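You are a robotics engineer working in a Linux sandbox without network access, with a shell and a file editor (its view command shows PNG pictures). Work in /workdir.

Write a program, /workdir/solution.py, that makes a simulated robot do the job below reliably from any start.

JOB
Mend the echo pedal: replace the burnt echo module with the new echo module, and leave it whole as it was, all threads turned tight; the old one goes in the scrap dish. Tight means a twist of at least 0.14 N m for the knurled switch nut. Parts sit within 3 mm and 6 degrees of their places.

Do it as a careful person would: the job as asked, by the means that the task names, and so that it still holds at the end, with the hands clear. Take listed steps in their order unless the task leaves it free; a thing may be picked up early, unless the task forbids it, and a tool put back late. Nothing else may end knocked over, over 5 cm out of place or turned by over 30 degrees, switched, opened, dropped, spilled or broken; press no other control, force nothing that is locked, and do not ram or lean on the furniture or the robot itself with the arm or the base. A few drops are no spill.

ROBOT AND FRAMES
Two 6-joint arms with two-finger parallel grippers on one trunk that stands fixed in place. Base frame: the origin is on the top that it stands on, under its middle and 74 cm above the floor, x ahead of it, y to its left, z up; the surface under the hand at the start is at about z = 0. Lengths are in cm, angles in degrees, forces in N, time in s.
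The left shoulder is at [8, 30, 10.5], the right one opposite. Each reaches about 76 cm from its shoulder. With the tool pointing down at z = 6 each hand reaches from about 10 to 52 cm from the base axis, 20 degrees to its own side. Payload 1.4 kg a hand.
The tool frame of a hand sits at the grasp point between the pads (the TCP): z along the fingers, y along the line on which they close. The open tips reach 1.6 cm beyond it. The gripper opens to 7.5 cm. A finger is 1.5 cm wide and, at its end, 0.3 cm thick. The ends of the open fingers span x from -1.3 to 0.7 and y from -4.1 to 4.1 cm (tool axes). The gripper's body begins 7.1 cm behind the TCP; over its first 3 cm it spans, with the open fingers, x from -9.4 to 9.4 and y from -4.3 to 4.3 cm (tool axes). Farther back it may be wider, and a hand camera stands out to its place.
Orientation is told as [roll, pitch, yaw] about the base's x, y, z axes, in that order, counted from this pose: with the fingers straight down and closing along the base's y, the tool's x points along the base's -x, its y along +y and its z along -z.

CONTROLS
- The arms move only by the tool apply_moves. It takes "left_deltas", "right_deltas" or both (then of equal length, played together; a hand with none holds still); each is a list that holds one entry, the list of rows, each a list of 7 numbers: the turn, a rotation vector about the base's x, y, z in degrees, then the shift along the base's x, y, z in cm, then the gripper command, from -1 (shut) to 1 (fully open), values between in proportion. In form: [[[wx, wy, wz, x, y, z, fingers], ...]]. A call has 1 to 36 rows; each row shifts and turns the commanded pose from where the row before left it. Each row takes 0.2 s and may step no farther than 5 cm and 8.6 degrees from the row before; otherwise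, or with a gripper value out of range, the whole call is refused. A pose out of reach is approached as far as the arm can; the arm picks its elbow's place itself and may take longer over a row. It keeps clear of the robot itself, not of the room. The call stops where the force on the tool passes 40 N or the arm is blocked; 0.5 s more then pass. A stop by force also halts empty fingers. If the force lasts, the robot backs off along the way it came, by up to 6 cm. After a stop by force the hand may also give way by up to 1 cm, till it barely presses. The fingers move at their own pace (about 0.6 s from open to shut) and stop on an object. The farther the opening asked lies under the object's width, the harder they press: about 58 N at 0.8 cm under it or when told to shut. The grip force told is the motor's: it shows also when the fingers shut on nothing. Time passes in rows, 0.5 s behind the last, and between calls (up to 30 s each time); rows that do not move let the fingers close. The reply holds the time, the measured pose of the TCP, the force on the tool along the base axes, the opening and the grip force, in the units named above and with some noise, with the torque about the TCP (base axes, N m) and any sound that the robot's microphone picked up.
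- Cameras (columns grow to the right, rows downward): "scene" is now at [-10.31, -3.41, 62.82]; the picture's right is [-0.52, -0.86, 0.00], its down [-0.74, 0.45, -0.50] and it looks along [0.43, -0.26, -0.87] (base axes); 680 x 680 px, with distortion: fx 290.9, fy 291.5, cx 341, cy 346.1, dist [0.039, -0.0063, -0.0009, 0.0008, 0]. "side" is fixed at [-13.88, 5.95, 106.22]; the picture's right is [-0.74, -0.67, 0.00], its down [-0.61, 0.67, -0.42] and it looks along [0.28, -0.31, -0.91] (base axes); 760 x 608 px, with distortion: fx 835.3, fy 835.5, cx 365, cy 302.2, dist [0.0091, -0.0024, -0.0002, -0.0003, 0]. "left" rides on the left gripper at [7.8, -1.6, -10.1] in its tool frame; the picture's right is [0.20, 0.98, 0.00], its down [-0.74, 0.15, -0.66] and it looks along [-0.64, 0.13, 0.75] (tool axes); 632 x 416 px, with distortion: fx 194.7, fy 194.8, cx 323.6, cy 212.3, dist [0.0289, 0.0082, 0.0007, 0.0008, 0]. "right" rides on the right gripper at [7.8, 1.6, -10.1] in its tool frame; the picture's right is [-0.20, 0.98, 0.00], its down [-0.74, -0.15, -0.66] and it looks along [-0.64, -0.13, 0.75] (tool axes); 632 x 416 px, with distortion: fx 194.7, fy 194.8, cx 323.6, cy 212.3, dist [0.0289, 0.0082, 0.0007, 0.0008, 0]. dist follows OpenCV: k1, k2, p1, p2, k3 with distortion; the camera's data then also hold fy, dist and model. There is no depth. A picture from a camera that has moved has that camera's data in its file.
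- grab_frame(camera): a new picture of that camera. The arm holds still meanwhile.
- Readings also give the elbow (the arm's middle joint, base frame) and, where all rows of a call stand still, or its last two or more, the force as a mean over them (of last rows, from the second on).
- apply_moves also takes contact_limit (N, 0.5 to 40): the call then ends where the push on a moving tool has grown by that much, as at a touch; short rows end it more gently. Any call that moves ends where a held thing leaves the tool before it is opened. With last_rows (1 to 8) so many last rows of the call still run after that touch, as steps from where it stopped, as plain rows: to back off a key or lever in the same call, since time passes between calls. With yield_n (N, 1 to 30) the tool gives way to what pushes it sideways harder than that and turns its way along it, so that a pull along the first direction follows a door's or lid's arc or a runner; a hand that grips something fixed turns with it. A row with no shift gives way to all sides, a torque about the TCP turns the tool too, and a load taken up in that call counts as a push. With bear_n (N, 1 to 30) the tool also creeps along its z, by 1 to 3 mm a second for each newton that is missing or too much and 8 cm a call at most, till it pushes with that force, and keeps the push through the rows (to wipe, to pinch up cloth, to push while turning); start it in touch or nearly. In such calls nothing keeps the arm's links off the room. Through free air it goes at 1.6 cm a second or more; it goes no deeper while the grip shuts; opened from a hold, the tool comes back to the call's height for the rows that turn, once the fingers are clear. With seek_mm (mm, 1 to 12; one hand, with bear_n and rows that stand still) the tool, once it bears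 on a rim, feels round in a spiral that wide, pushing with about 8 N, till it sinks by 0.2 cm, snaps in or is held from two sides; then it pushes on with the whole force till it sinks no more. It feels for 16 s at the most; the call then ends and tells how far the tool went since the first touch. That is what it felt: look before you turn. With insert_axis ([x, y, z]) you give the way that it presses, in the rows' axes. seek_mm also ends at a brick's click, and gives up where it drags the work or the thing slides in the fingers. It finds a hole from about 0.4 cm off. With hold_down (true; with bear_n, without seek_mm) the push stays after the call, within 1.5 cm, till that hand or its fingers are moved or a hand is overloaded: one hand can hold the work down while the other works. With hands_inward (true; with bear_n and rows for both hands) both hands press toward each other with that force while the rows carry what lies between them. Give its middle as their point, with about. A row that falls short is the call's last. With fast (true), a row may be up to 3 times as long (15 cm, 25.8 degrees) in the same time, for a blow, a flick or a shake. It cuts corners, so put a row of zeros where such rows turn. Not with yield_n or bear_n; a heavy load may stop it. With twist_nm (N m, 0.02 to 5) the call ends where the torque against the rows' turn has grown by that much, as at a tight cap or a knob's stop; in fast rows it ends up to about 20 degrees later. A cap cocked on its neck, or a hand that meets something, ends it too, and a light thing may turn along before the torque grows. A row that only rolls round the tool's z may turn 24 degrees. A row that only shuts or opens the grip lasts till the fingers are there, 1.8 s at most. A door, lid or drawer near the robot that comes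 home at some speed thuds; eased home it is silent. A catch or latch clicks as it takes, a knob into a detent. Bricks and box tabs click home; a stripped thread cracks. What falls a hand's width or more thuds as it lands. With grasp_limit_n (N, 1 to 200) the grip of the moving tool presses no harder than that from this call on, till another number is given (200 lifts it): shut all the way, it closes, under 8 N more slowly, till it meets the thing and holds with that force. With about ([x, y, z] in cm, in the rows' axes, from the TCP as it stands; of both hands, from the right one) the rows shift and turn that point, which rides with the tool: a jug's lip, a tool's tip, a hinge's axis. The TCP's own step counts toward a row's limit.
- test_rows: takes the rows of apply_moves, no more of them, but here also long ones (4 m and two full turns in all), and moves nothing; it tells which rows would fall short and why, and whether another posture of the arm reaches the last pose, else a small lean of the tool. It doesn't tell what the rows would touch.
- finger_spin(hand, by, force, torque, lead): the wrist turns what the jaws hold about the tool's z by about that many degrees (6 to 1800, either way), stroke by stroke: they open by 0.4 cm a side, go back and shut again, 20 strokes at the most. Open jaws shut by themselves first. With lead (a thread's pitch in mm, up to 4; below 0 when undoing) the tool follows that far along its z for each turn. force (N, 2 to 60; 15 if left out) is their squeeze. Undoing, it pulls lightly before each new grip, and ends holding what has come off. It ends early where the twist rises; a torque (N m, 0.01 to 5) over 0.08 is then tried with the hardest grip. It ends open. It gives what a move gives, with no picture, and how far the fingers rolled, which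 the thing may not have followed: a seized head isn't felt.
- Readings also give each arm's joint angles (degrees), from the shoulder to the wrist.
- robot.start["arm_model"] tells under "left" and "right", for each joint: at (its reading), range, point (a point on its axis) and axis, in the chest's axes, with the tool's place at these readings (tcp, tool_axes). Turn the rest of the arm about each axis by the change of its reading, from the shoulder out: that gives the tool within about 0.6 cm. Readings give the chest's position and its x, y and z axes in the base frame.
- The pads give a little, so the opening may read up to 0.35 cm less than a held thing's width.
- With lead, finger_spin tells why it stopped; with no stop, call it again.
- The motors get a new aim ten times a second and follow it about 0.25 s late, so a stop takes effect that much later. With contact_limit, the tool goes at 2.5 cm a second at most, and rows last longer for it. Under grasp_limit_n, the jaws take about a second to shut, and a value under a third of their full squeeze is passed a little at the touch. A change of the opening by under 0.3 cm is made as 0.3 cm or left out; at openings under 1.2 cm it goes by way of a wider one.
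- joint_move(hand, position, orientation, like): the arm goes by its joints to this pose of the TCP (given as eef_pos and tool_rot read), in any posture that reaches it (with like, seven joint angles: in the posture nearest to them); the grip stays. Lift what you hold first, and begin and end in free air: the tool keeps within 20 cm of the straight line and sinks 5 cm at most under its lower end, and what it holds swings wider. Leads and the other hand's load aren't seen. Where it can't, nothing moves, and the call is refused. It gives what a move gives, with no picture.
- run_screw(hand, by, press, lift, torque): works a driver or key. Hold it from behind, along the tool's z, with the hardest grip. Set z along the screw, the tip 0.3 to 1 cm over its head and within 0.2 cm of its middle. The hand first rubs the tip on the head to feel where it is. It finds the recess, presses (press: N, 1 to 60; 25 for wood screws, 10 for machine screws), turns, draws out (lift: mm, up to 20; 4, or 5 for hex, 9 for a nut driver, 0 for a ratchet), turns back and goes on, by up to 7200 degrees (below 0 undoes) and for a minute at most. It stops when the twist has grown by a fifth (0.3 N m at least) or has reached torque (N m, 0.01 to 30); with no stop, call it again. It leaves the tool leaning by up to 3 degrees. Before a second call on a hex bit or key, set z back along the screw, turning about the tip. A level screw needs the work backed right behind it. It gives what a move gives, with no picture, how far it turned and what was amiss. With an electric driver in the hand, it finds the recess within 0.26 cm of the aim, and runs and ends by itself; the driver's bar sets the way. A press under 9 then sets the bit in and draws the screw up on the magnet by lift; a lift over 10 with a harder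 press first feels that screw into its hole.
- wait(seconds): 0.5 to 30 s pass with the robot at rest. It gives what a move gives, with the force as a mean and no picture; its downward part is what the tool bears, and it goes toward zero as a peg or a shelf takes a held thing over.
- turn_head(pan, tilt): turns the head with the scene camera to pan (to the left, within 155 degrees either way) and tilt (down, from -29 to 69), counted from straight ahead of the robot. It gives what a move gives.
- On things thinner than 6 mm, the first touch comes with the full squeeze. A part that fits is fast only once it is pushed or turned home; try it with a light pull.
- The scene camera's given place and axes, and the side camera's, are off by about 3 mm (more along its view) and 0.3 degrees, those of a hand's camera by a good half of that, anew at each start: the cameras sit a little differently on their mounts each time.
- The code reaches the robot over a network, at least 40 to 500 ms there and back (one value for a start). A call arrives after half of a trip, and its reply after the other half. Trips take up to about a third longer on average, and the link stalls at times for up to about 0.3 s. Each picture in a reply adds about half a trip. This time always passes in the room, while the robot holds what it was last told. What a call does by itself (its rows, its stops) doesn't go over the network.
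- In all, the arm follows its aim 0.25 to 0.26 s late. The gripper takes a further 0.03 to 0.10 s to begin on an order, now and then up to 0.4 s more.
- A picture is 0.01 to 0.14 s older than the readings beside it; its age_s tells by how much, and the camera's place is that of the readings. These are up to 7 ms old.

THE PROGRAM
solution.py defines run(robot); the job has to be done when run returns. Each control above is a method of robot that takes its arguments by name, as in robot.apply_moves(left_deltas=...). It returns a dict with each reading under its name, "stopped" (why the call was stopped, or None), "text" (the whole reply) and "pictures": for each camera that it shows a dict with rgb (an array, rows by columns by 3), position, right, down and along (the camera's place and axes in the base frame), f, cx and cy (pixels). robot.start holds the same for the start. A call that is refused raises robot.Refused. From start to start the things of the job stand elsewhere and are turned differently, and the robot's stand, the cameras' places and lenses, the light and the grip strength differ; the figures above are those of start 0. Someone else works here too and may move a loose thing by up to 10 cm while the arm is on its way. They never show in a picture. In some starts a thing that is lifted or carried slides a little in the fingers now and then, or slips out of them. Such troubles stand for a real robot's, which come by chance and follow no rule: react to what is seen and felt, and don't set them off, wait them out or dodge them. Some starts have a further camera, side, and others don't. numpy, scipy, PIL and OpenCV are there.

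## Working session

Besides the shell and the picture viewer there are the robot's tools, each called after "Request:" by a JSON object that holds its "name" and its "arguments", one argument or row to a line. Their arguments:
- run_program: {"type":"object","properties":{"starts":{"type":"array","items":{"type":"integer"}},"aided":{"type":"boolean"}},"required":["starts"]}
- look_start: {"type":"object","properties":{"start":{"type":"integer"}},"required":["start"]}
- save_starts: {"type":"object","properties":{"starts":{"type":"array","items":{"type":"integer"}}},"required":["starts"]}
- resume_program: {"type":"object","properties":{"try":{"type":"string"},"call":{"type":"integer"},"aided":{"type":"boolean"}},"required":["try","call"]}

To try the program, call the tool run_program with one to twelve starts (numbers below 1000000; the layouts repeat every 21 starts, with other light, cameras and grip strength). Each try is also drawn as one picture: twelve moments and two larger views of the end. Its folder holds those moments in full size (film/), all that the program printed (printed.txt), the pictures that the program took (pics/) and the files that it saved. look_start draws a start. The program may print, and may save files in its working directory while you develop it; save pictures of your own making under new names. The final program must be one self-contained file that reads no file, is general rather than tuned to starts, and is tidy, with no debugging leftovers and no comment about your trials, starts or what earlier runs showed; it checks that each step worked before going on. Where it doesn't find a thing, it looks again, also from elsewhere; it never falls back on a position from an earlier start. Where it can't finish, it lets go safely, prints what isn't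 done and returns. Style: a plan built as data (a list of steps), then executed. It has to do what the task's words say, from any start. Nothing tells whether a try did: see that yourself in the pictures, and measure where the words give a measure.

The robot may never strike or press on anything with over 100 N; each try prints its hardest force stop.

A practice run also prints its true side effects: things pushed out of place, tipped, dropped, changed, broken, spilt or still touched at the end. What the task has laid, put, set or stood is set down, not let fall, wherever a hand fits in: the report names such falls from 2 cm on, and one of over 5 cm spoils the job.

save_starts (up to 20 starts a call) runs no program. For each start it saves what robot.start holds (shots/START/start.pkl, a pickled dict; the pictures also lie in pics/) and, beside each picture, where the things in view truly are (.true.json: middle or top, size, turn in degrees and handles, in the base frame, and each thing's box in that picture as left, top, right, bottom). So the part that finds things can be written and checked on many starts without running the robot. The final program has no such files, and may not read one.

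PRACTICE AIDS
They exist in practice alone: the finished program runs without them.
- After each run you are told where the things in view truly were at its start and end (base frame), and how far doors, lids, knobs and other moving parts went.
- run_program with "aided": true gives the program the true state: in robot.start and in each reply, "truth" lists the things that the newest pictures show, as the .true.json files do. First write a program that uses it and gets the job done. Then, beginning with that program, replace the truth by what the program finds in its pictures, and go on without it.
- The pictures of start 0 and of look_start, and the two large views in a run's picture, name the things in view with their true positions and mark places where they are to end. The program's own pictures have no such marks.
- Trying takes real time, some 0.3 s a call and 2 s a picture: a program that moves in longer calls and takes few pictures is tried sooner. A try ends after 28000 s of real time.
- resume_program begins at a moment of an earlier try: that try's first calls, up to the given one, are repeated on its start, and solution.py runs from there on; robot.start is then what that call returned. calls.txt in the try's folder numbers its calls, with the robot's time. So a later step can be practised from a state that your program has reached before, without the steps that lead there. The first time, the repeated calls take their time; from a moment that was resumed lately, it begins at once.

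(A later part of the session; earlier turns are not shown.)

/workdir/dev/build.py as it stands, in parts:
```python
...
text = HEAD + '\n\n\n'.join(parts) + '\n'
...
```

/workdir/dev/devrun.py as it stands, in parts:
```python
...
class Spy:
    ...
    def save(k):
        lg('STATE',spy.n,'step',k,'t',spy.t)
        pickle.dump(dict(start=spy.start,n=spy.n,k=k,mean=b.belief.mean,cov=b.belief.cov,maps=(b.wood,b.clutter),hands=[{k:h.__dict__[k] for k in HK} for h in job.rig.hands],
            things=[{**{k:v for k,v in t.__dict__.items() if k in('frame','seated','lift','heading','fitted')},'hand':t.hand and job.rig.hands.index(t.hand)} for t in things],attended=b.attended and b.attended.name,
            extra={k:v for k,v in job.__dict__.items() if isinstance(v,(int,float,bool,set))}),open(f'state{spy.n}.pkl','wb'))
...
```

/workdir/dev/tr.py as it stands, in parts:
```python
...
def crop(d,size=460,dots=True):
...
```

Request:
{"name": "run_program", "arguments": {
  "starts": [147,149,150,152,154,155,156,157,158,159,161,163]
}}

```text
start 147: the program ran to its end; ended at 1717 s after 1030 calls; force stops 0; side effects: none; picture: runs/053_start147/film.png
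truly, at the start (base frame, cm): echo pedal base middle [23.1, -24.9, 2.7], turned -75.0 degrees; echo pedal cover middle [23.1, -24.9, 2.2], turned -75.0 degrees; new echo module middle [13.5, -3.0, 1.3], turned -99.0 degrees; knurled switch nut middle [24.7, -31.0, 4.1], turned -75.0 degrees; pedal knob middle [21.5, -18.9, 4.6], turned -75.0 degrees; pedal knob middle [22.3, -22.0, 4.6], turned -75.0 degrees; pedal knob middle [23.1, -25.1, 4.6], turned -75.0 degrees; scrap dish top [14.4, -46.0, 0.4], turned -113.0 degrees; patch lead middle [34.7, 30.9, 0.7]; power plug middle [46.7, 28.8, 0.9], turned -90.0 degrees; power plug middle [46.7, 32.8, 0.9], turned -90.0 degrees; power plug middle [46.7, 25.6, 0.9], turned -90.0 degrees; patch lead middle [34.7, 23.7, 0.7]; power plug middle [46.7, 36.0, 0.9], turned -90.0 degrees; patch lead tray middle [31.2, 30.8, 0.5], turned -90.0 degrees; patch lead middle [34.7, 38.1, 0.7]
truly, at the end (base frame, cm): echo pedal base middle [22.4, -24.4, 2.7], turned -72.0 degrees; echo pedal cover middle [22.4, -24.4, 2.2], turned -72.0 degrees; new echo module middle [23.3, -27.4, 2.1], turned -73.0 degrees; knurled switch nut middle [24.2, -30.4, 4.1], turned 100.0 degrees; pedal knob middle [20.5, -18.5, 4.6], turned -59.0 degrees; pedal knob middle [21.5, -21.6, 4.6], turned -74.0 degrees; pedal knob middle [22.4, -24.6, 4.6], turned -76.0 degrees; burnt echo module middle [14.4, -46.1, 1.3], turned 21.0 degrees; scrap dish top [14.3, -46.0, 0.4], turned -113.0 degrees; patch plug middle [24.8, 40.0, 1.1], turned -90.0 degrees; scrap dish middle [14.3, -46.0, 0.7], turned -113.0 degrees; patch plug middle [24.8, 36.0, 1.1], turned -90.0 degrees; patch plug middle [24.8, 32.8, 1.1], turned -90.0 degrees; patch lead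 middle [34.7, 38.1, 0.7]; patch plug middle [24.8, 28.8, 1.1], turned -90.0 degrees; patch lead tray middle [31.2, 30.8, 0.5], turned -90.0 degrees
pull_off: the left hand was stopped in row 11 (left hand): the arm was blocked (hand on something outside); the commanded pose is now the measured one
plug_in: the new module has been moved
screw_on: the left hand was stopped in row 11 (left hand): the arm was blocked (hand on something outside); the commanded pose is now the measured one
screw_on: the left hand was stopped in row 11 (left hand): the arm was blocked (hand on something outside); the commanded pose is now the measured one
plug_in: the knob 1 does not go onto its seat
plug_in: the knob 1 does not stand right on its seat
plug_in: the knob 3 does not stand right on its seat
The pedal is mended and the burnt module is in the scrap dish.

start 149: the program ran to its end; ended at 1816 s after 967 calls; force stops 0; side effects: none; picture: runs/053_start149/film.png
truly, at the start (base frame, cm): echo pedal base middle [19.8, 11.9, 2.7], turned -31.0 degrees; echo pedal cover middle [19.8, 11.9, 2.2], turned -31.0 degrees; new echo module middle [18.6, 34.6, 1.3], turned -90.0 degrees; knurled switch nut middle [25.2, 8.7, 4.1], turned -31.0 degrees; pedal knob middle [14.4, 15.1, 4.6], turned -31.0 degrees; pedal knob middle [17.2, 13.4, 4.6], turned -31.0 degrees; pedal knob middle [19.9, 11.8, 4.6], turned -31.0 degrees; scrap dish top [14.9, -11.0, 0.4], turned -68.0 degrees; blue tour t-shirt middle [34.1, -43.7, 4.6], its own corners (two of the hem, then the upper outer ends) [[38.4, -33.8, 0.2], [36.5, -37.0, 0.2], [30.2, -34.0, 3.1], [31.5, -34.1, 0.4]], the middle of its top edge [32.0, -49.5, 7.9], 12% lying open; spares dish middle [19.0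, 34.6, 0.7], turned -90.0 degrees; echo pedal leaflet middle [41.2, 4.0, 13.3], turned -95.0 degrees; patch plug middle [24.8, 56.6, 1.1], turned -90.0 degrees; masking tape roll middle [68.0, -28.0, 1.0], turned -90.0 degrees; patch lead middle [34.7, 58.7, 0.7]; scrap dish middle [14.9, -11.0, 0.7], turned -68.0 degrees; patch plug middle [24.8, 60.6, 1.1], turned -90.0 degrees
truly, at the end (base frame, cm): echo pedal base middle [19.9, 11.7, 2.7], turned -30.0 degrees; echo pedal cover middle [19.9, 11.7, 2.1], turned -30.0 degrees; new echo module middle [22.6, 10.1, 2.1], turned -29.0 degrees; knurled switch nut middle [25.4, 8.5, 4.1], turned -66.0 degrees; pedal knob middle [14.5, 14.7, 4.6], turned -30.0 degrees; pedal knob middle [17.3, 13.1, 4.6], turned -27.0 degrees; pedal knob middle [20.1, 11.6, 4.6], turned -29.0 degrees; burnt echo module middle [14.6, -11.0, 1.3], turned 6.0 degrees; scrap dish top [14.9, -11.0, 0.4], turned -68.0 degrees; blue tour t-shirt middle [34.1, -43.7, 4.6], its own corners (two of the hem, then the upper outer ends) [[38.4, -33.8, 0.2], [36.5, -37.0, 0.2], [30.2, -34.0, 3.1], [31.5, -34.1, 0.4]], the middle of its top edge [32.0, -49.5, 7.9], 12% lying open; spares dish middle [19.0, 34.6, 0.7], turned -90.0 degrees; patch plug middle [24.8, 63.8, 1.1], turned -90.0 degrees; patch lead middle [34.7, 58.7, 0.7]; patch plug middle [24.8, 67.8, 1.1], turned -90.0 degrees; patch lead tray middle [31.2, 65.8, 0.5], turned -90.0 degrees; patch lead middle [34.7, 65.9, 0.7]
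plug_in: the knob 2 does not stand right on its seat
The pedal is mended and the burnt module is in the scrap dish.

start 150: the program ran to its end; ended at 1859 s after 1127 calls; force stops 0; side effects: none; picture: runs/053_start150/film.png
truly, at the start (base frame, cm): echo pedal base middle [23.1, -16.6, 2.7], turned -70.0 degrees; echo pedal cover middle [23.1, -16.6, 2.2], turned -70.0 degrees; new echo module middle [18.5, 0.1, 1.3], turned -96.0 degrees; knurled switch nut middle [25.2, -22.6, 4.1], turned -70.0 degrees; pedal knob middle [21.0, -10.8, 4.6], turned -70.0 degrees; pedal knob middle [22.1, -13.8, 4.6], turned -70.0 degrees; pedal knob middle [23.2, -16.8, 4.6], turned -70.0 degrees; scrap dish top [14.4, -45.7, 0.4], turned -74.0 degrees; patch lead middle [34.7, 30.9, 0.7]; power plug middle [46.7, 28.8, 0.9], turned -90.0 degrees; echo pedal leaflet middle [43.5, -28.9, 13.3], turned -80.0 degrees; power plug middle [46.7, 32.8, 0.9], turned -90.0 degrees; power plug middle [46.7, 25.6, 0.9], turned -90.0 degrees; patch lead middle [34.7, 23.7, 0.7]; power plug middle [46.7, 36.0, 0.9], turned -90.0 degrees; patch lead tray middle [31.2, 30.8, 0.5], turned -90.0 degrees
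truly, at the end (base frame, cm): echo pedal base middle [23.5, -15.9, 2.7], turned -62.0 degrees; echo pedal cover middle [23.5, -15.8, 2.1], turned -62.0 degrees; new echo module middle [24.9, -18.6, 2.1], turned -62.0 degrees; knurled switch nut middle [26.5, -21.4, 4.1], turned -75.0 degrees; pedal knob middle [20.5, -10.4, 4.6], turned -60.0 degrees; pedal knob middle [22.1, -13.3, 4.6], turned -62.0 degrees; pedal knob middle [23.6, -16.1, 4.6], turned -61.0 degrees; burnt echo module middle [14.0, -46.2, 1.3], turned 41.0 degrees; scrap dish top [14.4, -45.7, 0.4], turned -74.0 degrees; scrap dish middle [14.4, -45.7, 0.7], turned -74.0 degrees; patch plug middle [24.8, 40.0, 1.1], turned -90.0 degrees; patch plug middle [24.8, 36.0, 1.1], turned -90.0 degrees; patch plug middle [24.8, 32.8, 1.1], turned -90.0 degrees; patch lead middle [34.7, 38.1, 0.7]; patch plug middle [24.8, 28.8, 1.1], turned -90.0 degrees; patch lead tray middle [31.2, 30.8, 0.5], turned -90.0 degrees
The pedal is mended and the burnt module is in the scrap dish.

start 152: the program ran to its end; ended at 1597 s after 888 calls; force stops 1, the hardest at 40 N; side effects: none; picture: runs/053_start152/film.png
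truly, at the start (base frame, cm): echo pedal base middle [23.9, -15.9, 2.7], turned -112.0 degrees; echo pedal cover middle [23.9, -15.9, 2.2], turned -112.0 degrees; new echo module middle [18.5, 0.7, 1.3], turned -97.0 degrees; knurled switch nut middle [21.5, -21.7, 4.1], turned -112.0 degrees; pedal knob middle [26.3, -10.2, 4.6], turned -112.0 degrees; pedal knob middle [25.0, -13.1, 4.6], turned -112.0 degrees; pedal knob middle [23.8, -16.1, 4.6], turned -112.0 degrees; scrap dish top [16.4, -45.5, 0.4], turned -83.0 degrees; patch lead middle [34.7, 30.9, 0.7]; power plug middle [46.7, 28.8, 0.9], turned -90.0 degrees; power plug middle [46.7, 32.8, 0.9], turned -90.0 degrees; patch lead middle [34.7, 23.7, 0.7]; power plug middle [46.7, 25.6, 0.9], turned -90.0 degrees; patch lead tray middle [31.2, 30.8, 0.5], turned -90.0 degrees; echo pedal leaflet middle [43.8, -23.8, 13.3], turned -94.0 degrees; power plug middle [46.7, 36.0, 0.9], turned -90.0 degrees
truly, at the end (base frame, cm): echo pedal base middle [24.1, -16.4, 2.7], turned -114.0 degrees; echo pedal cover middle [24.1, -16.4, 2.1], turned -114.0 degrees; new echo module middle [22.8, -19.2, 2.1], turned -113.0 degrees; knurled switch nut middle [21.6, -22.1, 4.1], turned -153.0 degrees; pedal knob middle [26.6, -10.7, 4.6], turned -114.0 degrees; pedal knob middle [25.3, -13.6, 4.6], turned -116.0 degrees; pedal knob middle [24.0, -16.5, 4.6], turned -115.0 degrees; burnt echo module middle [16.6, -45.9, 1.3], turned 121.0 degrees; scrap dish top [16.4, -45.5, 0.4], turned -83.0 degrees; scrap dish middle [16.4, -45.5, 0.7], turned -83.0 degrees; patch plug middle [24.8, 40.0, 1.1], turned -90.0 degrees; patch plug middle [24.8, 36.0, 1.1], turned -90.0 degrees; patch plug middle [24.8, 32.8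, 1.1], turned -90.0 degrees; patch plug middle [24.8, 28.8, 1.1], turned -90.0 degrees; patch lead middle [34.7, 38.1, 0.7]; patch lead tray middle [31.2, 30.8, 0.5], turned -90.0 degrees
pull_off: the right hand was stopped in row 8 (left hand): the force on the tool passed its limit at 40 N (the readings are from after the stop); the commanded pose is now the measured one
plug_in: the knob 2 is not where it was
plug_in: the left hand did not get to its goal
The pedal is mended and the burnt module is in the scrap dish.

start 154: the program ran to its end; ended at 2028 s after 1062 calls; force stops 0; side effects: none; picture: runs/053_start154/film.png
truly, at the start (base frame, cm): echo pedal base middle [13.7, 13.1, 2.7], turned -94.0 degrees; echo pedal cover middle [13.7, 13.1, 2.2], turned -94.0 degrees; new echo module middle [16.1, 40.4, 1.3], turned -79.0 degrees; knurled switch nut middle [13.3, 6.8, 4.1], turned -94.0 degrees; pedal knob middle [14.2, 19.3, 4.6], turned -94.0 degrees; pedal knob middle [13.9, 16.1, 4.6], turned -94.0 degrees; pedal knob middle [13.7, 12.9, 4.6], turned -94.0 degrees; scrap dish top [14.1, -8.7, 0.4], turned -74.0 degrees; blue tour t-shirt middle [34.1, -38.7, 4.6], its own corners (two of the hem, then the upper outer ends) [[38.4, -28.8, 0.2], [36.5, -32.0, 0.2], [30.2, -29.0, 3.1], [31.5, -29.1, 0.4]], the middle of its top edge [32.0, -44.5, 7.9], 12% lying open; spares dish middle [16.5, 40.4, 0.7], turned -79.0 degrees; echo pedal leaflet middle [42.6, 8.9, 13.3], turned -98.0 degrees; masking tape roll middle [68.0, -23.0, 1.0], turned -90.0 degrees; copper wire spool middle [69.5, -44.0, 2.5], turned -70.0 degrees; patch plug middle [24.8, 61.6, 1.1], turned -90.0 degrees; scrap dish middle [14.1, -8.7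, 0.7], turned -74.0 degrees; patch lead middle [34.7, 63.7, 0.7]
truly, at the end (base frame, cm): echo pedal base middle [13.2, 14.3, 2.7], turned -108.0 degrees; echo pedal cover middle [13.3, 14.3, 2.1], turned -108.0 degrees; knurled switch nut middle [11.3, 8.4, 4.1], turned -43.0 degrees; pedal knob middle [15.2, 20.2, 4.6], turned -108.0 degrees; pedal knob middle [14.2, 17.2, 4.6], turned -108.0 degrees; pedal knob middle [13.2, 14.2, 4.6], turned -109.0 degrees; burnt echo module middle [14.1, -8.9, 1.3], turned 139.0 degrees; scrap dish top [14.1, -8.7, 0.4], turned -74.0 degrees; spares dish middle [16.5, 40.4, 0.7], turned -79.0 degrees; blue tour t-shirt middle [34.1, -38.7, 4.6], its own corners (two of the hem, then the upper outer ends) [[38.4, -28.8, 0.2], [36.5, -32.0, 0.2], [30.2, -28.9, 3.0], [31.5, -29.1, 0.4]], the middle of its top edge [32.0, -44.6, 7.8], 12% lying open; patch plug middle [24.8, 61.6, 1.1], turned -90.0 degrees; patch plug middle [24.8, 65.6, 1.1], turned -90.0 degrees; patch lead middle [34.7, 63.7, 0.7]; patch lead tray middle [31.2, 70.8, 0.5], turned -90.0 degrees; power plug middle [46.7, 61.6, 0.9], turned -90.0 degrees; power plug middle [46.7, 65.6, 0.9], turned -90.0 degrees
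pull_off: the fingers did not get hold of the burnt module
plug_in: the knob 3 has been moved
plug_in: the right hand did not get to its goal
plug_in: no hand can take the knob 3
plug_in: the knob 3 does not stand right on its seat
The pedal is mended and the burnt module is in the scrap dish.

start 155: the program ran to its end; ended at 1489 s after 923 calls; force stops 2, the hardest at 40 N; side effects: none; picture: runs/053_start155/film.png
truly, at the start (base frame, cm): echo pedal base middle [24.3, -7.7, 2.7], turned -77.0 degrees; echo pedal cover middle [24.3, -7.6, 2.2], turned -77.0 degrees; new echo module middle [14.2, 10.8, 1.3], turned -95.0 degrees; knurled switch nut middle [25.8, -13.8, 4.1], turned -77.0 degrees; pedal knob middle [22.9, -1.6, 4.6], turned -77.0 degrees; pedal knob middle [23.6, -4.7, 4.6], turned -77.0 degrees; pedal knob middle [24.4, -7.8, 4.6], turned -77.0 degrees; scrap dish top [22.5, -40.2, 0.4], turned -106.0 degrees; patch lead middle [34.7, 33.7, 0.7]; power plug middle [46.7, 31.6, 0.9], turned -90.0 degrees; power plug middle [46.7, 35.6, 0.9], turned -90.0 degrees; power plug middle [46.7, 38.8, 0.9], turned -90.0 degrees; patch lead middle [34.7, 40.9, 0.7]; patch plug middle [24.8, 31.6, 1.1], turned -90.0 degrees; patch lead tray middle [31.2, 40.8, 0.5], turned -90.0 degrees; power plug middle [46.7, 42.8, 0.9], turned -90.0 degrees
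truly, at the end (base frame, cm): echo pedal base middle [25.2, -7.7, 2.7], turned -75.0 degrees; echo pedal cover middle [25.3, -7.7, 2.2], turned -74.0 degrees; new echo module middle [26.0, -10.7, 2.1], turned -74.0 degrees; knurled switch nut middle [26.9, -13.7, 4.1], turned -25.0 degrees; pedal knob middle [23.5, -1.7, 4.6], turned -76.0 degrees; pedal knob middle [24.4, -4.8, 4.6], turned -72.0 degrees; pedal knob middle [25.3, -7.9, 4.6], turned -75.0 degrees; burnt echo module middle [22.4, -40.4, 1.3], turned 75.0 degrees; scrap dish top [22.5, -40.3, 0.4], turned -106.0 degrees; patch plug middle [24.8, 46.0, 1.1], turned -90.0 degrees; patch plug middle [24.8, 42.8, 1.1], turned -90.0 degrees; patch plug middle [24.8, 50.0, 1.1], turned -90.0 degrees; patch plug middle [24.8, 38.8, 1.1], turned -90.0 degrees; scrap dish middle [22.5, -40.3, 0.7], turned -106.0 degrees; patch plug middle [24.8, 35.6, 1.1], turned -90.0 degrees; patch lead tray middle [31.2, 40.8, 0.5], turned -90.0 degrees
pull_off: the left hand was stopped in row 8 (right hand): the force on the tool passed its limit at 40 N (the readings are from after the stop); the commanded pose is now the measured one
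screw_on: the right hand was stopped in row 1 (left hand): the force on the tool passed its limit at 40 N (the readings are from after the stop); the commanded pose is now the measured one
The pedal is mended and the burnt module is in the scrap dish.

start 156: the program ran to its end; ended at 1461 s after 968 calls; force stops 0; side effects: none; picture: runs/053_start156/film.png
truly, at the start (base frame, cm): echo pedal base middle [16.4, 13.5, 2.7], turned -88.0 degrees; echo pedal cover middle [16.4, 13.5, 2.2], turned -88.0 degrees; new echo module middle [20.8, 35.0, 1.3], turned -82.0 degrees; knurled switch nut middle [16.6, 7.2, 4.1], turned -88.0 degrees; pedal knob middle [16.2, 19.7, 4.6], turned -88.0 degrees; pedal knob middle [16.3, 16.5, 4.6], turned -88.0 degrees; pedal knob middle [16.4, 13.3, 4.6], turned -88.0 degrees; scrap dish top [20.9, -13.1, 0.4], turned -93.0 degrees; echo pedal leaflet middle [43.0, 23.1, 13.3], turned -97.0 degrees; spares dish middle [21.2, 35.1, 0.7], turned -82.0 degrees; blue tour t-shirt middle [34.1, -43.7, 4.6], its own corners (two of the hem, then the upper outer ends) [[38.4, -33.8, 0.2], [36.5, -37.0, 0.2], [30.2, -34.0, 3.1], [31.5, -34.1, 0.4]], the middle of its top edge [32.0, -49.5, 7.9], 12% lying open; scrap dish middle [20.9, -13.1, 0.7], turned -93.0 degrees; patch plug middle [24.8, 56.6, 1.1], turned -90.0 degrees; masking tape roll middle [68.0, -28.0, 1.0], turned -90.0 degrees; patch lead middle [34.7, 58.7, 0.7]; patch plug middle [24.8, 60.6, 1.1], turned -90.0 degrees
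truly, at the end (base frame, cm): echo pedal base middle [16.4, 12.9, 2.7], turned -87.0 degrees; echo pedal cover middle [16.5, 12.9, 2.1], turned -87.0 degrees; new echo module middle [16.6, 9.8, 2.1], turned -88.0 degrees; knurled switch nut middle [16.7, 6.6, 4.1], turned -56.0 degrees; pedal knob middle [16.1, 19.1, 4.6], turned -88.0 degrees; pedal knob middle [16.3, 15.9, 4.6], turned -88.0 degrees; pedal knob middle [16.4, 12.7, 4.6], turned -87.0 degrees; burnt echo module middle [20.5, -13.5, 1.3], turned 44.0 degrees; scrap dish top [20.9, -13.1, 0.4], turned -93.0 degrees; spares dish middle [21.2, 35.1, 0.7], turned -82.0 degrees; blue tour t-shirt middle [34.1, -43.6, 4.6], its own corners (two of the hem, then the upper outer ends) [[38.4, -33.8, 0.2], [36.5, -37.0, 0.2], [30.2, -34.0, 3.1], [31.5, -34.1, 0.4]], the middle of its top edge [32.0, -49.5, 7.9], 12% lying open; patch lead middle [34.7, 58.7, 0.7]; patch lead tray middle [31.2, 65.8, 0.5], turned -90.0 degrees; patch lead middle [34.7, 65.9, 0.7]; echo pedal leaflet middle [43.0, 23.1, 13.3], turned -97.0 degrees; power plug middle [46.7, 56.6, 0.9], turned -90.0 degrees
The pedal is mended and the burnt module is in the scrap dish.

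start 157: the program ran to its end; ended at 1785 s after 1051 calls; force stops 0; side effects: none; picture: runs/053_start157/film.png
truly, at the start (base frame, cm): echo pedal base middle [15.5, -16.6, 2.7], turned -88.0 degrees; echo pedal cover middle [15.5, -16.6, 2.2], turned -88.0 degrees; new echo module middle [17.4, 0.7, 1.3], turned -102.0 degrees; knurled switch nut middle [15.7, -22.9, 4.1], turned -88.0 degrees; pedal knob middle [15.2, -10.4, 4.6], turned -88.0 degrees; pedal knob middle [15.3, -13.6, 4.6], turned -88.0 degrees; pedal knob middle [15.5, -16.8, 4.6], turned -88.0 degrees; scrap dish top [13.6, -46.8, 0.4], turned -104.0 degrees; patch lead middle [34.7, 30.9, 0.7]; power plug middle [46.7, 28.8, 0.9], turned -90.0 degrees; power plug middle [46.7, 32.8, 0.9], turned -90.0 degrees; patch lead middle [34.7, 23.7, 0.7]; power plug middle [46.7, 25.6, 0.9], turned -90.0 degrees; patch lead tray middle [31.2, 30.8, 0.5], turned -90.0 degrees; power plug middle [46.7, 36.0, 0.9], turned -90.0 degrees; patch lead middle [34.7, 38.1, 0.7]
truly, at the end (base frame, cm): echo pedal base middle [17.9, -15.3, 2.7], turned -89.0 degrees; echo pedal cover middle [17.9, -15.3, 2.1], turned -90.0 degrees; new echo module middle [17.9, -18.4, 2.1], turned -89.0 degrees; knurled switch nut middle [17.9, -21.6, 4.1], turned -148.0 degrees; pedal knob middle [17.8, -9.1, 4.6], turned -89.0 degrees; pedal knob middle [17.8, -12.3, 4.6], turned -91.0 degrees; pedal knob middle [17.9, -15.5, 4.6], turned -89.0 degrees; burnt echo module middle [13.3, -47.0, 1.3], turned 58.0 degrees; scrap dish top [13.6, -46.8, 0.4], turned -104.0 degrees; scrap dish middle [13.6, -46.8, 0.7], turned -104.0 degrees; patch plug middle [24.8, 40.0, 1.1], turned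 -90.0 degrees; patch plug middle [24.8, 36.0, 1.1], turned -90.0 degrees; patch plug middle [24.8, 32.8, 1.1], turned -90.0 degrees; patch lead middle [34.7, 38.1, 0.7]; patch plug middle [24.8, 28.8, 1.1], turned -90.0 degrees; patch lead tray middle [31.2, 30.8, 0.5], turned -90.0 degrees
fit: the pedal is not where it was
The pedal is mended and the burnt module is in the scrap dish.

start 158: the program ran to its end; ended at 1488 s after 907 calls; force stops 0; side effects: none; picture: runs/053_start158/film.png
truly, at the start (base frame, cm): echo pedal base middle [17.2, 10.7, 2.7], turned -65.0 degrees; echo pedal cover middle [17.2, 10.7, 2.2], turned -65.0 degrees; new echo module middle [21.2, 40.5, 1.3], turned -95.0 degrees; knurled switch nut middle [19.9, 5.0, 4.1], turned -65.0 degrees; pedal knob middle [14.5, 16.3, 4.6], turned -65.0 degrees; pedal knob middle [15.9, 13.4, 4.6], turned -65.0 degrees; pedal knob middle [17.3, 10.5, 4.6], turned -65.0 degrees; scrap dish top [14.0, -5.5, 0.4], turned -99.0 degrees; echo pedal leaflet middle [43.2, 26.9, 13.3], turned -85.0 degrees; blue tour t-shirt middle [34.1, -38.7, 4.6], its own corners (two of the hem, then the upper outer ends) [[38.4, -28.8, 0.2], [36.5, -32.0, 0.2], [30.2, -29.0, 3.1], [31.5, -29.1, 0.4]], the middle of its top edge [32.0, -44.5, 7.9], 12% lying open; spares dish middle [21.6, 40.5, 0.7], turned -95.0 degrees; masking tape roll middle [68.0, -23.0, 1.0], turned -90.0 degrees; patch plug middle [24.8, 61.6, 1.1], turned -90.0 degrees; copper wire spool middle [69.5, -44.0, 2.5], turned -70.0 degrees; patch lead middle [34.7, 63.7, 0.7]; scrap dish middle [14.0, -5.5, 0.7], turned -99.0 degrees
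truly, at the end (base frame, cm): echo pedal base middle [16.8, 10.4, 2.7], turned -69.0 degrees; echo pedal cover middle [16.9, 10.3, 2.1], turned -69.0 degrees; new echo module middle [17.9, 7.5, 2.1], turned -69.0 degrees; knurled switch nut middle [19.0, 4.5, 4.1], turned 81.0 degrees; pedal knob middle [14.6, 16.2, 4.6], turned -71.0 degrees; pedal knob middle [15.7, 13.2, 4.6], turned -68.0 degrees; pedal knob middle [16.9, 10.2, 4.6], turned -72.0 degrees; burnt echo module middle [13.8, -5.4, 1.3], turned -75.0 degrees; scrap dish top [14.0, -5.5, 0.4], turned -99.0 degrees; spares dish middle [21.6, 40.5, 0.7], turned -95.0 degrees; blue tour t-shirt middle [34.0, -38.9, 4.4], its own corners (two of the hem, then the upper outer ends) [[38.4, -28.8, 0.2], [36.5, -32.0, 0.2], [30.1, -29.0, 3.1], [31.6, -29.0, 0.4]], the middle of its top edge [31.8, -45.7, 6.6], 13% lying open; patch lead middle [34.7, 63.7, 0.7]; patch plug middle [24.8, 68.8, 1.1], turned -90.0 degrees; echo pedal leaflet middle [43.2, 26.9, 13.3], turned -85.0 degrees; patch plug middle [24.8, 72.8, 1.1], turned -90.0 degrees; patch lead tray middle [31.2, 70.8, 0.5], turned -90.0 degrees
fit: the cover is not where it was
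The pedal is mended and the burnt module is in the scrap dish.

start 159: the program ran to its end; ended at 1673 s after 889 calls; force stops 1, the hardest at 40 N; side effects: none; picture: runs/053_start159/film.png
truly, at the start (base frame, cm): echo pedal base middle [20.5, -10.8, 2.7], turned -134.0 degrees; echo pedal cover middle [20.5, -10.8, 2.2], turned -134.0 degrees; new echo module middle [14.9, 17.4, 1.3], turned -86.0 degrees; knurled switch nut middle [16.1, -15.3, 4.1], turned -134.0 degrees; pedal knob middle [24.8, -6.4, 4.6], turned -134.0 degrees; pedal knob middle [22.6, -8.7, 4.6], turned -134.0 degrees; pedal knob middle [20.4, -11.0, 4.6], turned -134.0 degrees; scrap dish top [22.1, -31.2, 0.4], turned -105.0 degrees; scrap dish middle [22.1, -31.2, 0.7], turned -105.0 degrees; power plug middle [46.7, 41.6, 0.9], turned -90.0 degrees; patch lead middle [34.7, 43.7, 0.7]; power plug middle [46.7, 45.6, 0.9], turned -90.0 degrees; patch plug middle [24.8, 41.6, 1.1], turned -90.0 degrees; power plug middle [46.7, 48.8, 0.9], turned -90.0 degrees; patch plug middle [24.8, 45.6, 1.1], turned -90.0 degrees; patch lead middle [34.7, 50.9, 0.7]
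truly, at the end (base frame, cm): echo pedal base middle [19.9, -10.4, 2.7], turned -138.0 degrees; echo pedal cover middle [19.9, -10.3, 2.1], turned -138.0 degrees; new echo module middle [17.6, -12.5, 2.1], turned -138.0 degrees; knurled switch nut middle [15.2, -14.6, 4.1], turned -159.0 degrees; pedal knob middle [24.5, -6.2, 4.6], turned -139.0 degrees; pedal knob middle [22.1, -8.3, 4.6], turned -140.0 degrees; pedal knob middle [19.7, -10.5, 4.6], turned -137.0 degrees; burnt echo module middle [22.4, -31.7, 1.3], turned 114.0 degrees; scrap dish top [22.1, -31.2, 0.4], turned -105.0 degrees; patch plug middle [24.8, 45.6, 1.1], turned -90.0 degrees; patch plug middle [24.8, 41.6, 1.1], turned -90.0 degrees; patch plug middle [24.8, 48.8, 1.1], turned -90.0 degrees; patch plug middle [24.8, 52.8, 1.1], turned -90.0 degrees; patch plug middle [24.8, 56.0, 1.1], turned -90.0 degrees; patch lead tray middle [31.2, 50.8, 0.5], turned -90.0 degrees; scrap dish middle [22.1, -31.2, 0.7], turned -105.0 degrees
plug_in: the right hand was stopped in row 17 (right hand): the force on the tool passed its limit at 40 N (the readings are from after the stop); the commanded pose is now the measured one
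The pedal is mended and the burnt module is in the scrap dish.

start 161: the program ran to its end; ended at 1383 s after 908 calls; force stops 0; side effects: none; picture: runs/053_start161/film.png
truly, at the start (base frame, cm): echo pedal base middle [21.3, -21.4, 2.7], turned -77.0 degrees; echo pedal cover middle [21.3, -21.4, 2.2], turned -77.0 degrees; new echo module middle [15.5, 0.6, 1.3], turned -106.0 degrees; knurled switch nut middle [22.7, -27.5, 4.1], turned -77.0 degrees; pedal knob middle [19.9, -15.3, 4.6], turned -77.0 degrees; pedal knob middle [20.6, -18.5, 4.6], turned -77.0 degrees; pedal knob middle [21.4, -21.6, 4.6], turned -77.0 degrees; scrap dish top [13.8, -46.8, 0.4], turned -100.0 degrees; patch lead middle [34.7, 30.9, 0.7]; power plug middle [46.7, 28.8, 0.9], turned -90.0 degrees; power plug middle [46.7, 32.8, 0.9], turned -90.0 degrees; power plug middle [46.7, 25.6, 0.9], turned -90.0 degrees; patch lead middle [34.7, 23.7, 0.7]; power plug middle [46.7, 36.0, 0.9], turned -90.0 degrees; patch lead tray middle [31.2, 30.8, 0.5], turned -90.0 degrees; patch lead middle [34.7, 38.1, 0.7]
truly, at the end (base frame, cm): echo pedal base middle [21.2, -21.2, 2.7], turned -78.0 degrees; echo pedal cover middle [21.2, -21.3, 2.1], turned -78.0 degrees; new echo module middle [21.8, -24.3, 2.1], turned -77.0 degrees; knurled switch nut middle [22.5, -27.4, 4.1], turned -112.0 degrees; pedal knob middle [19.8, -15.2, 4.6], turned -76.0 degrees; pedal knob middle [20.5, -18.3, 4.6], turned -78.0 degrees; pedal knob middle [21.2, -21.4, 4.6], turned -78.0 degrees; burnt echo module middle [13.4, -46.9, 1.3], turned -25.0 degrees; scrap dish top [13.8, -46.8, 0.4], turned -100.0 degrees; patch plug middle [24.8, 40.0, 1.1], turned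 -90.0 degrees; scrap dish middle [13.8, -46.8, 0.7], turned -100.0 degrees; patch plug middle [24.8, 36.0, 1.1], turned -90.0 degrees; patch plug middle [24.8, 32.8, 1.1], turned -90.0 degrees; patch plug middle [24.8, 28.8, 1.1], turned -90.0 degrees; patch lead middle [34.7, 38.1, 0.7]; patch lead tray middle [31.2, 30.8, 0.5], turned -90.0 degrees
The pedal is mended and the burnt module is in the scrap dish.

start 163: the program ran to its end; ended at 1494 s after 947 calls; force stops 0; side effects: none; picture: runs/053_start163/film.png
truly, at the start (base frame, cm): echo pedal base middle [21.7, 16.0, 2.7], turned -122.0 degrees; echo pedal cover middle [21.7, 16.0, 2.2], turned -122.0 degrees; new echo module middle [18.2, 40.4, 1.3], turned -113.0 degrees; knurled switch nut middle [18.4, 10.7, 4.1], turned -122.0 degrees; pedal knob middle [25.0, 21.3, 4.6], turned -122.0 degrees; pedal knob middle [23.3, 18.6, 4.6], turned -122.0 degrees; pedal knob middle [21.6, 15.8, 4.6], turned -122.0 degrees; scrap dish top [19.3, -11.1, 0.4], turned -120.0 degrees; blue tour t-shirt middle [34.1, -38.7, 4.6], its own corners (two of the hem, then the upper outer ends) [[38.4, -28.8, 0.2], [36.5, -32.0, 0.2], [30.2, -29.0, 3.1], [31.5, -29.1, 0.4]], the middle of its top edge [32.0, -44.5, 7.9], 12% lying open; echo pedal leaflet middle [43.1, 18.6, 13.3], turned -99.0 degrees; spares dish middle [18.6, 40.2, 0.7], turned -113.0 degrees; scrap dish middle [19.3, -11.1, 0.7], turned -120.0 degrees; masking tape roll middle [68.0, -23.0, 1.0], turned -90.0 degrees; copper wire spool middle [69.5, -44.0, 2.5], turned -70.0 degrees; patch plug middle [24.8, 61.6, 1.1], turned -90.0 degrees; patch lead middle [34.7, 63.7, 0.7]
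truly, at the end (base frame, cm): echo pedal base middle [22.0, 15.8, 2.7], turned -125.0 degrees; echo pedal cover middle [22.0, 15.7, 2.1], turned -126.0 degrees; new echo module middle [20.2, 13.2, 2.1], turned -126.0 degrees; knurled switch nut middle [18.3, 10.6, 4.1], turned -155.0 degrees; pedal knob middle [25.6, 20.8, 4.6], turned -127.0 degrees; pedal knob middle [23.7, 18.2, 4.6], turned -127.0 degrees; pedal knob middle [21.9, 15.6, 4.6], turned -126.0 degrees; burnt echo module middle [19.7, -11.1, 1.3], turned 67.0 degrees; scrap dish top [19.4, -11.1, 0.4], turned -119.0 degrees; spares dish middle [18.6, 40.2, 0.7], turned -113.0 degrees; blue tour t-shirt middle [34.0, -38.9, 4.4], its own corners (two of the hem, then the upper outer ends) [[38.4, -28.8, 0.2], [36.5, -32.0, 0.2], [30.1, -29.0, 3.1], [31.6, -29.0, 0.4]], the middle of its top edge [31.8, -45.6, 6.7], 13% lying open; patch plug middle [24.8, 61.6, 1.1], turned -90.0 degrees; patch lead middle [34.7, 63.7, 0.7]; patch lead tray middle [31.2, 70.8, 0.5], turned -90.0 degrees; patch lead middle [34.7, 70.9, 0.7]; power plug middle [46.7, 61.6, 0.9], turned -90.0 degrees
plug_in: the knob 1 does not stand right on its seat
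The pedal is mended and the burnt module is in the scrap dish.
```

```bash
cd /workdir; ls runs/053_start147 runs/053_start147/pics | head -20; ls runs/053_start147/pics | wc -l; cat runs/053_start147/printed.txt; tail -150 runs/053_start147/calls.txt | cut -c1-170
```

```text
runs/053_start147:
calls.txt
film
film.png
pics
printed.txt
solution.py

runs/053_start147/pics:
000_left.json
000_left.png
000_right.json
000_right.png
000_scene.json
000_scene.png
000_side.json
000_side.png
002_scene.json
002_scene.png
011_scene.json
504
pull_off: the left hand was stopped in row 11 (left hand): the arm was blocked (hand on something outside); the commanded pose is now the measured one
plug_in: the new module has been moved
screw_on: the left hand was stopped in row 11 (left hand): the arm was blocked (hand on something outside); the commanded pose is now the measured one
screw_on: the left hand was stopped in row 11 (left hand): the arm was blocked (hand on something outside); the commanded pose is now the measured one
plug_in: the knob 1 does not go onto its seat
plug_in: the knob 1 does not stand right on its seat
plug_in: the knob 3 does not stand right on its seat
The pedal is mended and the burnt module is in the scrap dish.
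881 1518.0 s apply_moves
882 1518.9 s apply_moves
883 1519.8 s apply_moves
884 1519.9 s grab_frame
885 1520.9 s apply_moves
886 1521.8 s apply_moves
887 1522.6 s apply_moves
888 1523.7 s apply_moves
889 1525.3 s apply_moves
890 1525.5 s grab_frame
891 1528.4 s apply_moves
892 1528.5 s grab_frame
893 1529.9 s apply_moves
894 1530.8 s apply_moves
895 1530.9 s grab_frame
896 1532.0 s apply_moves
897 1532.2 s grab_frame
898 1533.2 s apply_moves
899 1534.1 s apply_moves
900 1535.1 s apply_moves
901 1536.2 s apply_moves
902 1537.2 s apply_moves
903 1538.3 s apply_moves
904 1539.3 s apply_moves
905 1540.4 s apply_moves
906 1540.5 s grab_frame
907 1542.0 s apply_moves
908 1543.0 s apply_moves
909 1544.9 s apply_moves
910 1545.0 s grab_frame
911 1549.7 s apply_moves
912 1549.8 s grab_frame
913 1551.3 s apply_moves
914 1552.2 s apply_moves
915 1552.3 s grab_frame
916 1553.6 s apply_moves
917 1554.5 s apply_moves
918 1555.9 s apply_moves
919 1559.2 s apply_moves
920 1560.4 s apply_moves
921 1562.1 s apply_moves
922 1562.2 s grab_frame
923 1562.6 s grab_frame
924 1571.5 s apply_moves
925 1573.0 s apply_moves
926 1573.1 s grab_frame
927 1574.6 s apply_moves
928 1575.5 s apply_moves
929 1575.6 s grab_frame
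930 1576.8 s apply_moves
931 1577.7 s apply_moves
932 1577.8 s grab_frame
933 1578.8 s apply_moves
934 1579.9 s apply_moves
935 1581.6 s apply_moves
936 1581.7 s grab_frame
937 1584.7 s apply_moves
938 1584.9 s grab_frame
939 1586.1 s apply_moves
940 1586.9 s apply_moves
941 1587.1 s grab_frame
942 1588.1 s apply_moves
943 1588.3 s grab_frame
944 1589.5 s apply_moves
945 1590.5 s apply_moves
946 1591.6 s apply_moves
947 1592.6 s apply_moves
948 1593.7 s apply_moves
949 1594.7 s apply_moves
950 1594.9 s grab_frame
951 1596.3 s apply_moves
952 1597.4 s apply_moves
953 1599.2 s apply_moves
954 1599.4 s grab_frame
955 1600.6 s apply_moves
956 1600.7 s grab_frame
957 1614.6 s apply_moves
958 1614.7 s grab_frame
959 1616.0 s apply_moves
960 1616.8 s apply_moves
961 1617.0 s grab_frame
962 1618.2 s apply_moves
963 1619.0 s apply_moves
964 1620.4 s apply_moves
965 1621.5 s apply_moves
966 1624.3 s apply_moves
967 1632.6 s apply_moves
968 1634.1 s apply_moves
969 1634.2 s grab_frame
970 1635.7 s apply_moves
971 1636.6 s apply_moves
972 1637.4 s apply_moves
973 1638.3 s apply_moves
974 1638.4 s grab_frame
975 1639.7 s apply_moves
976 1640.5 s apply_moves
977 1641.4 s apply_moves
978 1642.2 s apply_moves
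979 1642.4 s grab_frame
980 1643.5 s apply_moves
981 1644.3 s apply_moves
982 1645.2 s apply_moves
983 1646.3 s apply_moves
984 1647.4 s apply_moves
985 1649.6 s apply_moves
986 1651.0 s apply_moves
987 1651.2 s grab_frame
988 1654.0 s apply_moves
989 1655.6 s apply_moves
990 1655.8 s grab_frame
991 1660.8 s apply_moves
992 1662.0 s apply_moves
993 1662.3 s grab_frame
994 1663.8 s apply_moves
995 1664.7 s apply_moves
996 1664.8 s grab_frame
997 1665.9 s apply_moves
998 1666.8 s apply_moves
999 1666.9 s grab_frame
1000 1668.0 s apply_moves
1001 1668.9 s apply_moves
1002 1669.9 s apply_moves
1003 1671.0 s apply_moves
1004 1672.0 s apply_moves
1005 1673.0 s apply_moves
1006 1674.1 s apply_moves
1007 1674.2 s grab_frame
1008 1675.7 s apply_moves
1009 1676.8 s apply_moves
1010 1678.6 s apply_moves
1011 1678.8 s grab_frame
1012 1685.0 s apply_moves
1013 1686.5 s apply_moves
1014 1690.6 s apply_moves
1015 1692.0 s apply_moves
1016 1692.2 s grab_frame
1017 1693.7 s apply_moves
1018 1694.5 s apply_moves
1019 1694.7 s grab_frame
1020 1696.0 s apply_moves
1021 1696.8 s apply_moves
1022 1698.2 s apply_moves
1023 1701.5 s apply_moves
1024 1703.1 s apply_moves
1025 1704.7 s apply_moves
1026 1704.8 s grab_frame
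1027 1705.3 s grab_frame
1028 1715.5 s apply_moves
1029 1716.9 s apply_moves
1030 1717.1 s grab_frame
```

View /workdir/runs/053_start147/film.png

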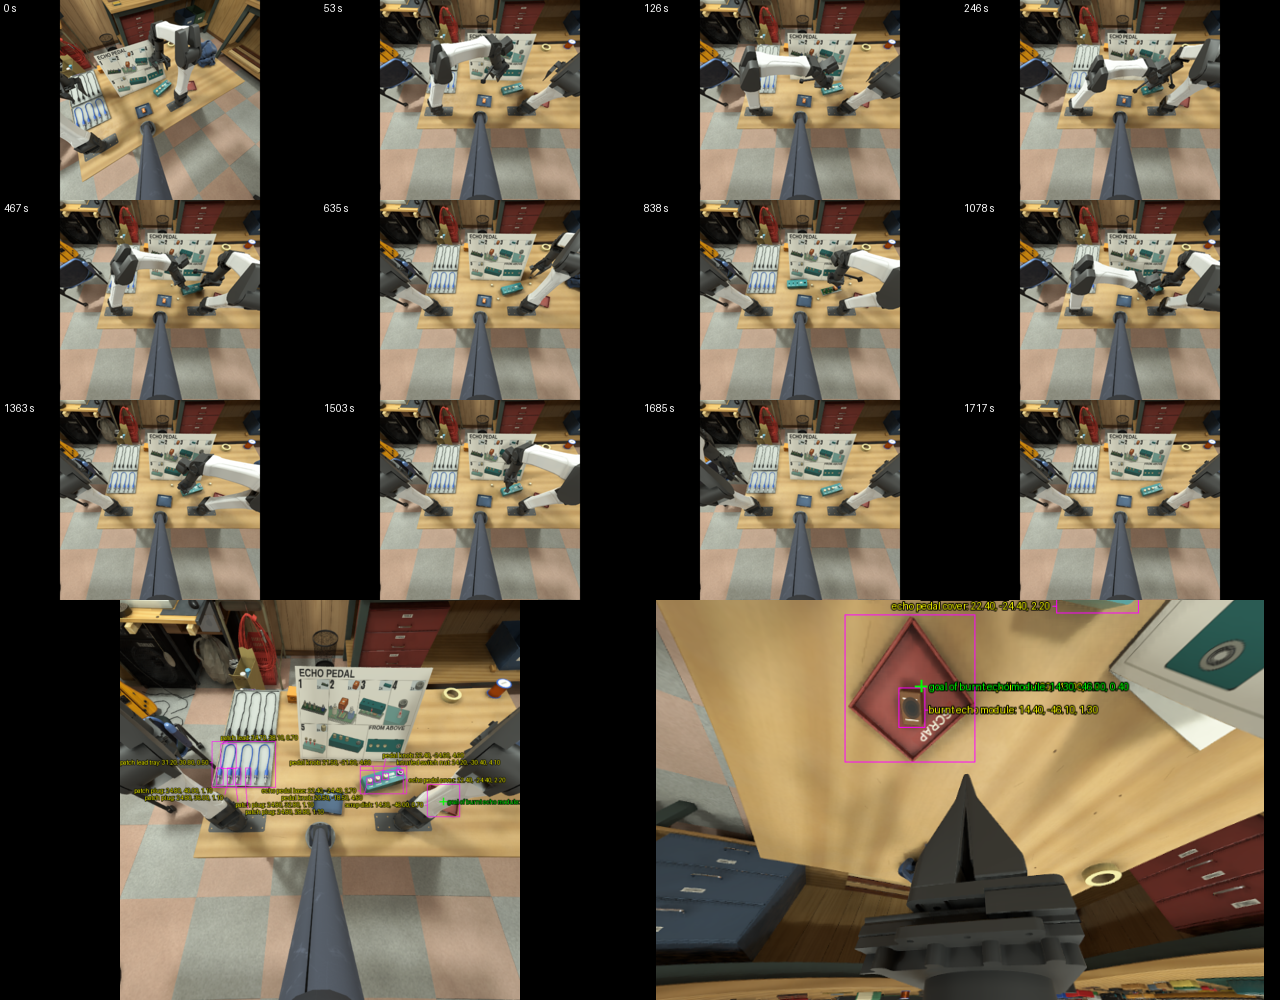

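```bash
cd /workdir; ls runs/053_start147/pics/*.png | awk -F/ '{print $NF}' | awk -F_ '$1>=770' | tr '\n' ' '; echo; sed -n 770,880p runs/053_start147/calls.txt | awk '{printf "%s %s %s; ", $1,$2,substr($4,1,5)}'; ls dev; cat runs/053_start147/pics/890_*.json
```

```text
1000_right.png 1004_right.png 1006_scene.png 1008_right.png 1011_right.png 1019_left.png 1024_left.png 1029_left.png 1037_left.png 1040_left.png 1043_left.png 1046_left.png 1049_left.png 1057_left.png 1061_left.png 1067_right.png 1070_right.png 1077_right.png 1078_scene.png 1081_scene.png 771_right.png 783_right.png 788_scene.png 792_right.png 795_right.png 798_right.png 801_right.png 803_right.png 806_right.png 809_right.png 815_right.png 818_right.png 821_right.png 824_right.png 827_scene.png 828_right.png 830_right.png 833_right.png 836_right.png 843_right.png 847_right.png 849_scene.png 852_right.png 855_right.png 864_left.png 868_left.png 873_left.png 880_left.png 883_left.png 887_left.png 890_left.png 893_left.png 898_left.png 902_left.png 906_left.png 913_right.png 916_right.png 923_right.png 924_scene.png 926_right.png 929_right.png 934_right.png 940_right.png 942_right.png 945_right.png 947_right.png 956_right.png 960_right.png 962_right.png 965_right.png 972_right.png 973_scene.png 976_right.png 979_right.png 982_right.png 986_right.png 988_right.png 991_right.png 993_right.png 
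770 1349.5 apply; 771 1350.6 apply; 772 1350.7 grab_; 773 1358.9 apply; 774 1360.0 apply; 775 1360.1 grab_; 776 1361.3 apply; 777 1362.7 apply; 778 1362.9 grab_; 779 1369.3 grab_; 780 1370.8 apply; 781 1371.0 grab_; 782 1372.4 apply; 783 1373.2 apply; 784 1373.4 grab_; 785 1374.5 apply; 786 1375.4 apply; 787 1375.5 grab_; 788 1376.9 apply; 789 1377.9 apply; 790 1379.0 apply; 791 1380.0 apply; 792 1381.0 apply; 793 1382.1 apply; 794 1382.2 grab_; 795 1383.7 apply; 796 1384.8 apply; 797 1386.7 apply; 798 1386.8 grab_; 799 1388.0 apply; 800 1388.1 grab_; 801 1405.4 apply; 802 1406.3 apply; 803 1406.4 grab_; 804 1407.9 apply; 805 1408.7 apply; 806 1408.9 grab_; 807 1410.1 apply; 808 1410.9 apply; 809 1411.8 apply; 810 1412.6 apply; 811 1414.0 apply; 812 1416.9 apply; 813 1424.3 apply; 814 1425.8 apply; 815 1425.9 grab_; 816 1427.3 apply; 817 1428.1 apply; 818 1429.0 apply; 819 1429.1 grab_; 820 1430.3 apply; 821 1431.1 apply; 822 1432.0 apply; 823 1432.8 apply; 824 1433.0 grab_; 825 1434.0 apply; 826 1434.8 apply; 827 1435.7 apply; 828 1436.5 apply; 829 1437.6 apply; 830 1439.8 apply; 831 1439.9 grab_; 832 1442.5 apply; 833 1444.1 apply; 834 1444.3 grab_; 835 1447.8 apply; 836 1449.3 apply; 837 1450.6 apply; 838 1450.7 grab_; 839 1452.1 apply; 840 1453.1 apply; 841 1453.3 grab_; 842 1454.3 apply; 843 1455.2 apply; 844 1455.4 grab_; 845 1456.4 apply; 846 1457.3 apply; 847 1458.3 apply; 848 1459.4 apply; 849 1459.5 grab_; 850 1467.6 apply; 851 1468.6 apply; 852 1468.8 grab_; 853 1470.3 apply; 854 1471.4 apply; 855 1473.3 apply; 856 1473.5 grab_; 857 1479.8 apply; 858 1481.0 apply; 859 1484.7 apply; 860 1486.2 apply; 861 1488.7 apply; 862 1490.1 apply; 863 1490.2 grab_; 864 1491.8 apply; 865 1492.6 apply; 866 1492.8 grab_; 867 1494.0 apply; 868 1494.9 apply; 869 1496.3 apply; 870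 1499.6 apply; 871 1501.1 apply; 872 1502.8 apply; 873 1502.9 grab_; 874 1503.4 grab_; 875 1513.2 apply; 876 1513.4 grab_; 877 1515.0 apply; 878 1515.8 apply; 879 1515.9 grab_; 880 1517.2 apply; __pycache__
acc.py
arm.py
base1.py
base2.py
base3.py
build.py
cal1.py
cal2.py
chk.py
cov1.py
devlog.py
devrun.py
dish1.py
draw.py
ex.py
ex2.py
ex3.py
fing.py
fing2.py
fit0.py
fr.py
geo.py
kin.py
kn.py
lg.sh
o.sh
ov.py
ped.py
ped2.py
pr.sh
probe.py
shapefit.py
st.py
stub.sh
sub.py
sum.sh
t_col.py
t_dry.py
t_edge.py
t_fault.py
t_gap.py
t_glance.py
t_leaf.py
t_leaf2.py
t_match.py
t_open.py
t_plan.py
t_ptr.py
t_ptr2.py
t_ptr3.py
t_self.py
t_self2.py
t_self3.py
t_spot.py
t_tint.py
t_view.py
tr.py
view.py
vis.py
w.sh
zoom.py
{"position": [16.46, -23.2, 21.59], "right": [-0.7764, 0.629, -0.0399], "down": [0.586, 0.7438, 0.3214], "along": [0.2319, 0.2262, -0.9461], "f": 194.7, "cx": 323.6, "cy": 212.3, "fy": 194.8, "dist": [0.0289, 0.0082, 0.0007, 0.0008, 0], "model": "radial", "age_s": 0.043}
```

```bash
cd /workdir; python - <<'E'
from PIL import Image, ImageDraw
import glob
names="833_right 836_right 843_right 847_right 852_right 855_right 883_left 887_left 890_left 893_left 898_left 902_left 906_left 913_right 916_right 923_right".split()
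W=Image.new("RGB",(4*400,4*300))
for i,n in enumerate(names):
    im=Image.open(f"runs/053_start147/pics/{n}.png").crop((223,80,423,230)).resize((400,300),Image.BICUBIC)
    ImageDraw.Draw(im).text((4,4),n,fill="yellow")
    W.paste(im,(i%4*400,i//4*300))
W.save("tmp/m147.png")
E
```

```text
(no output)
```

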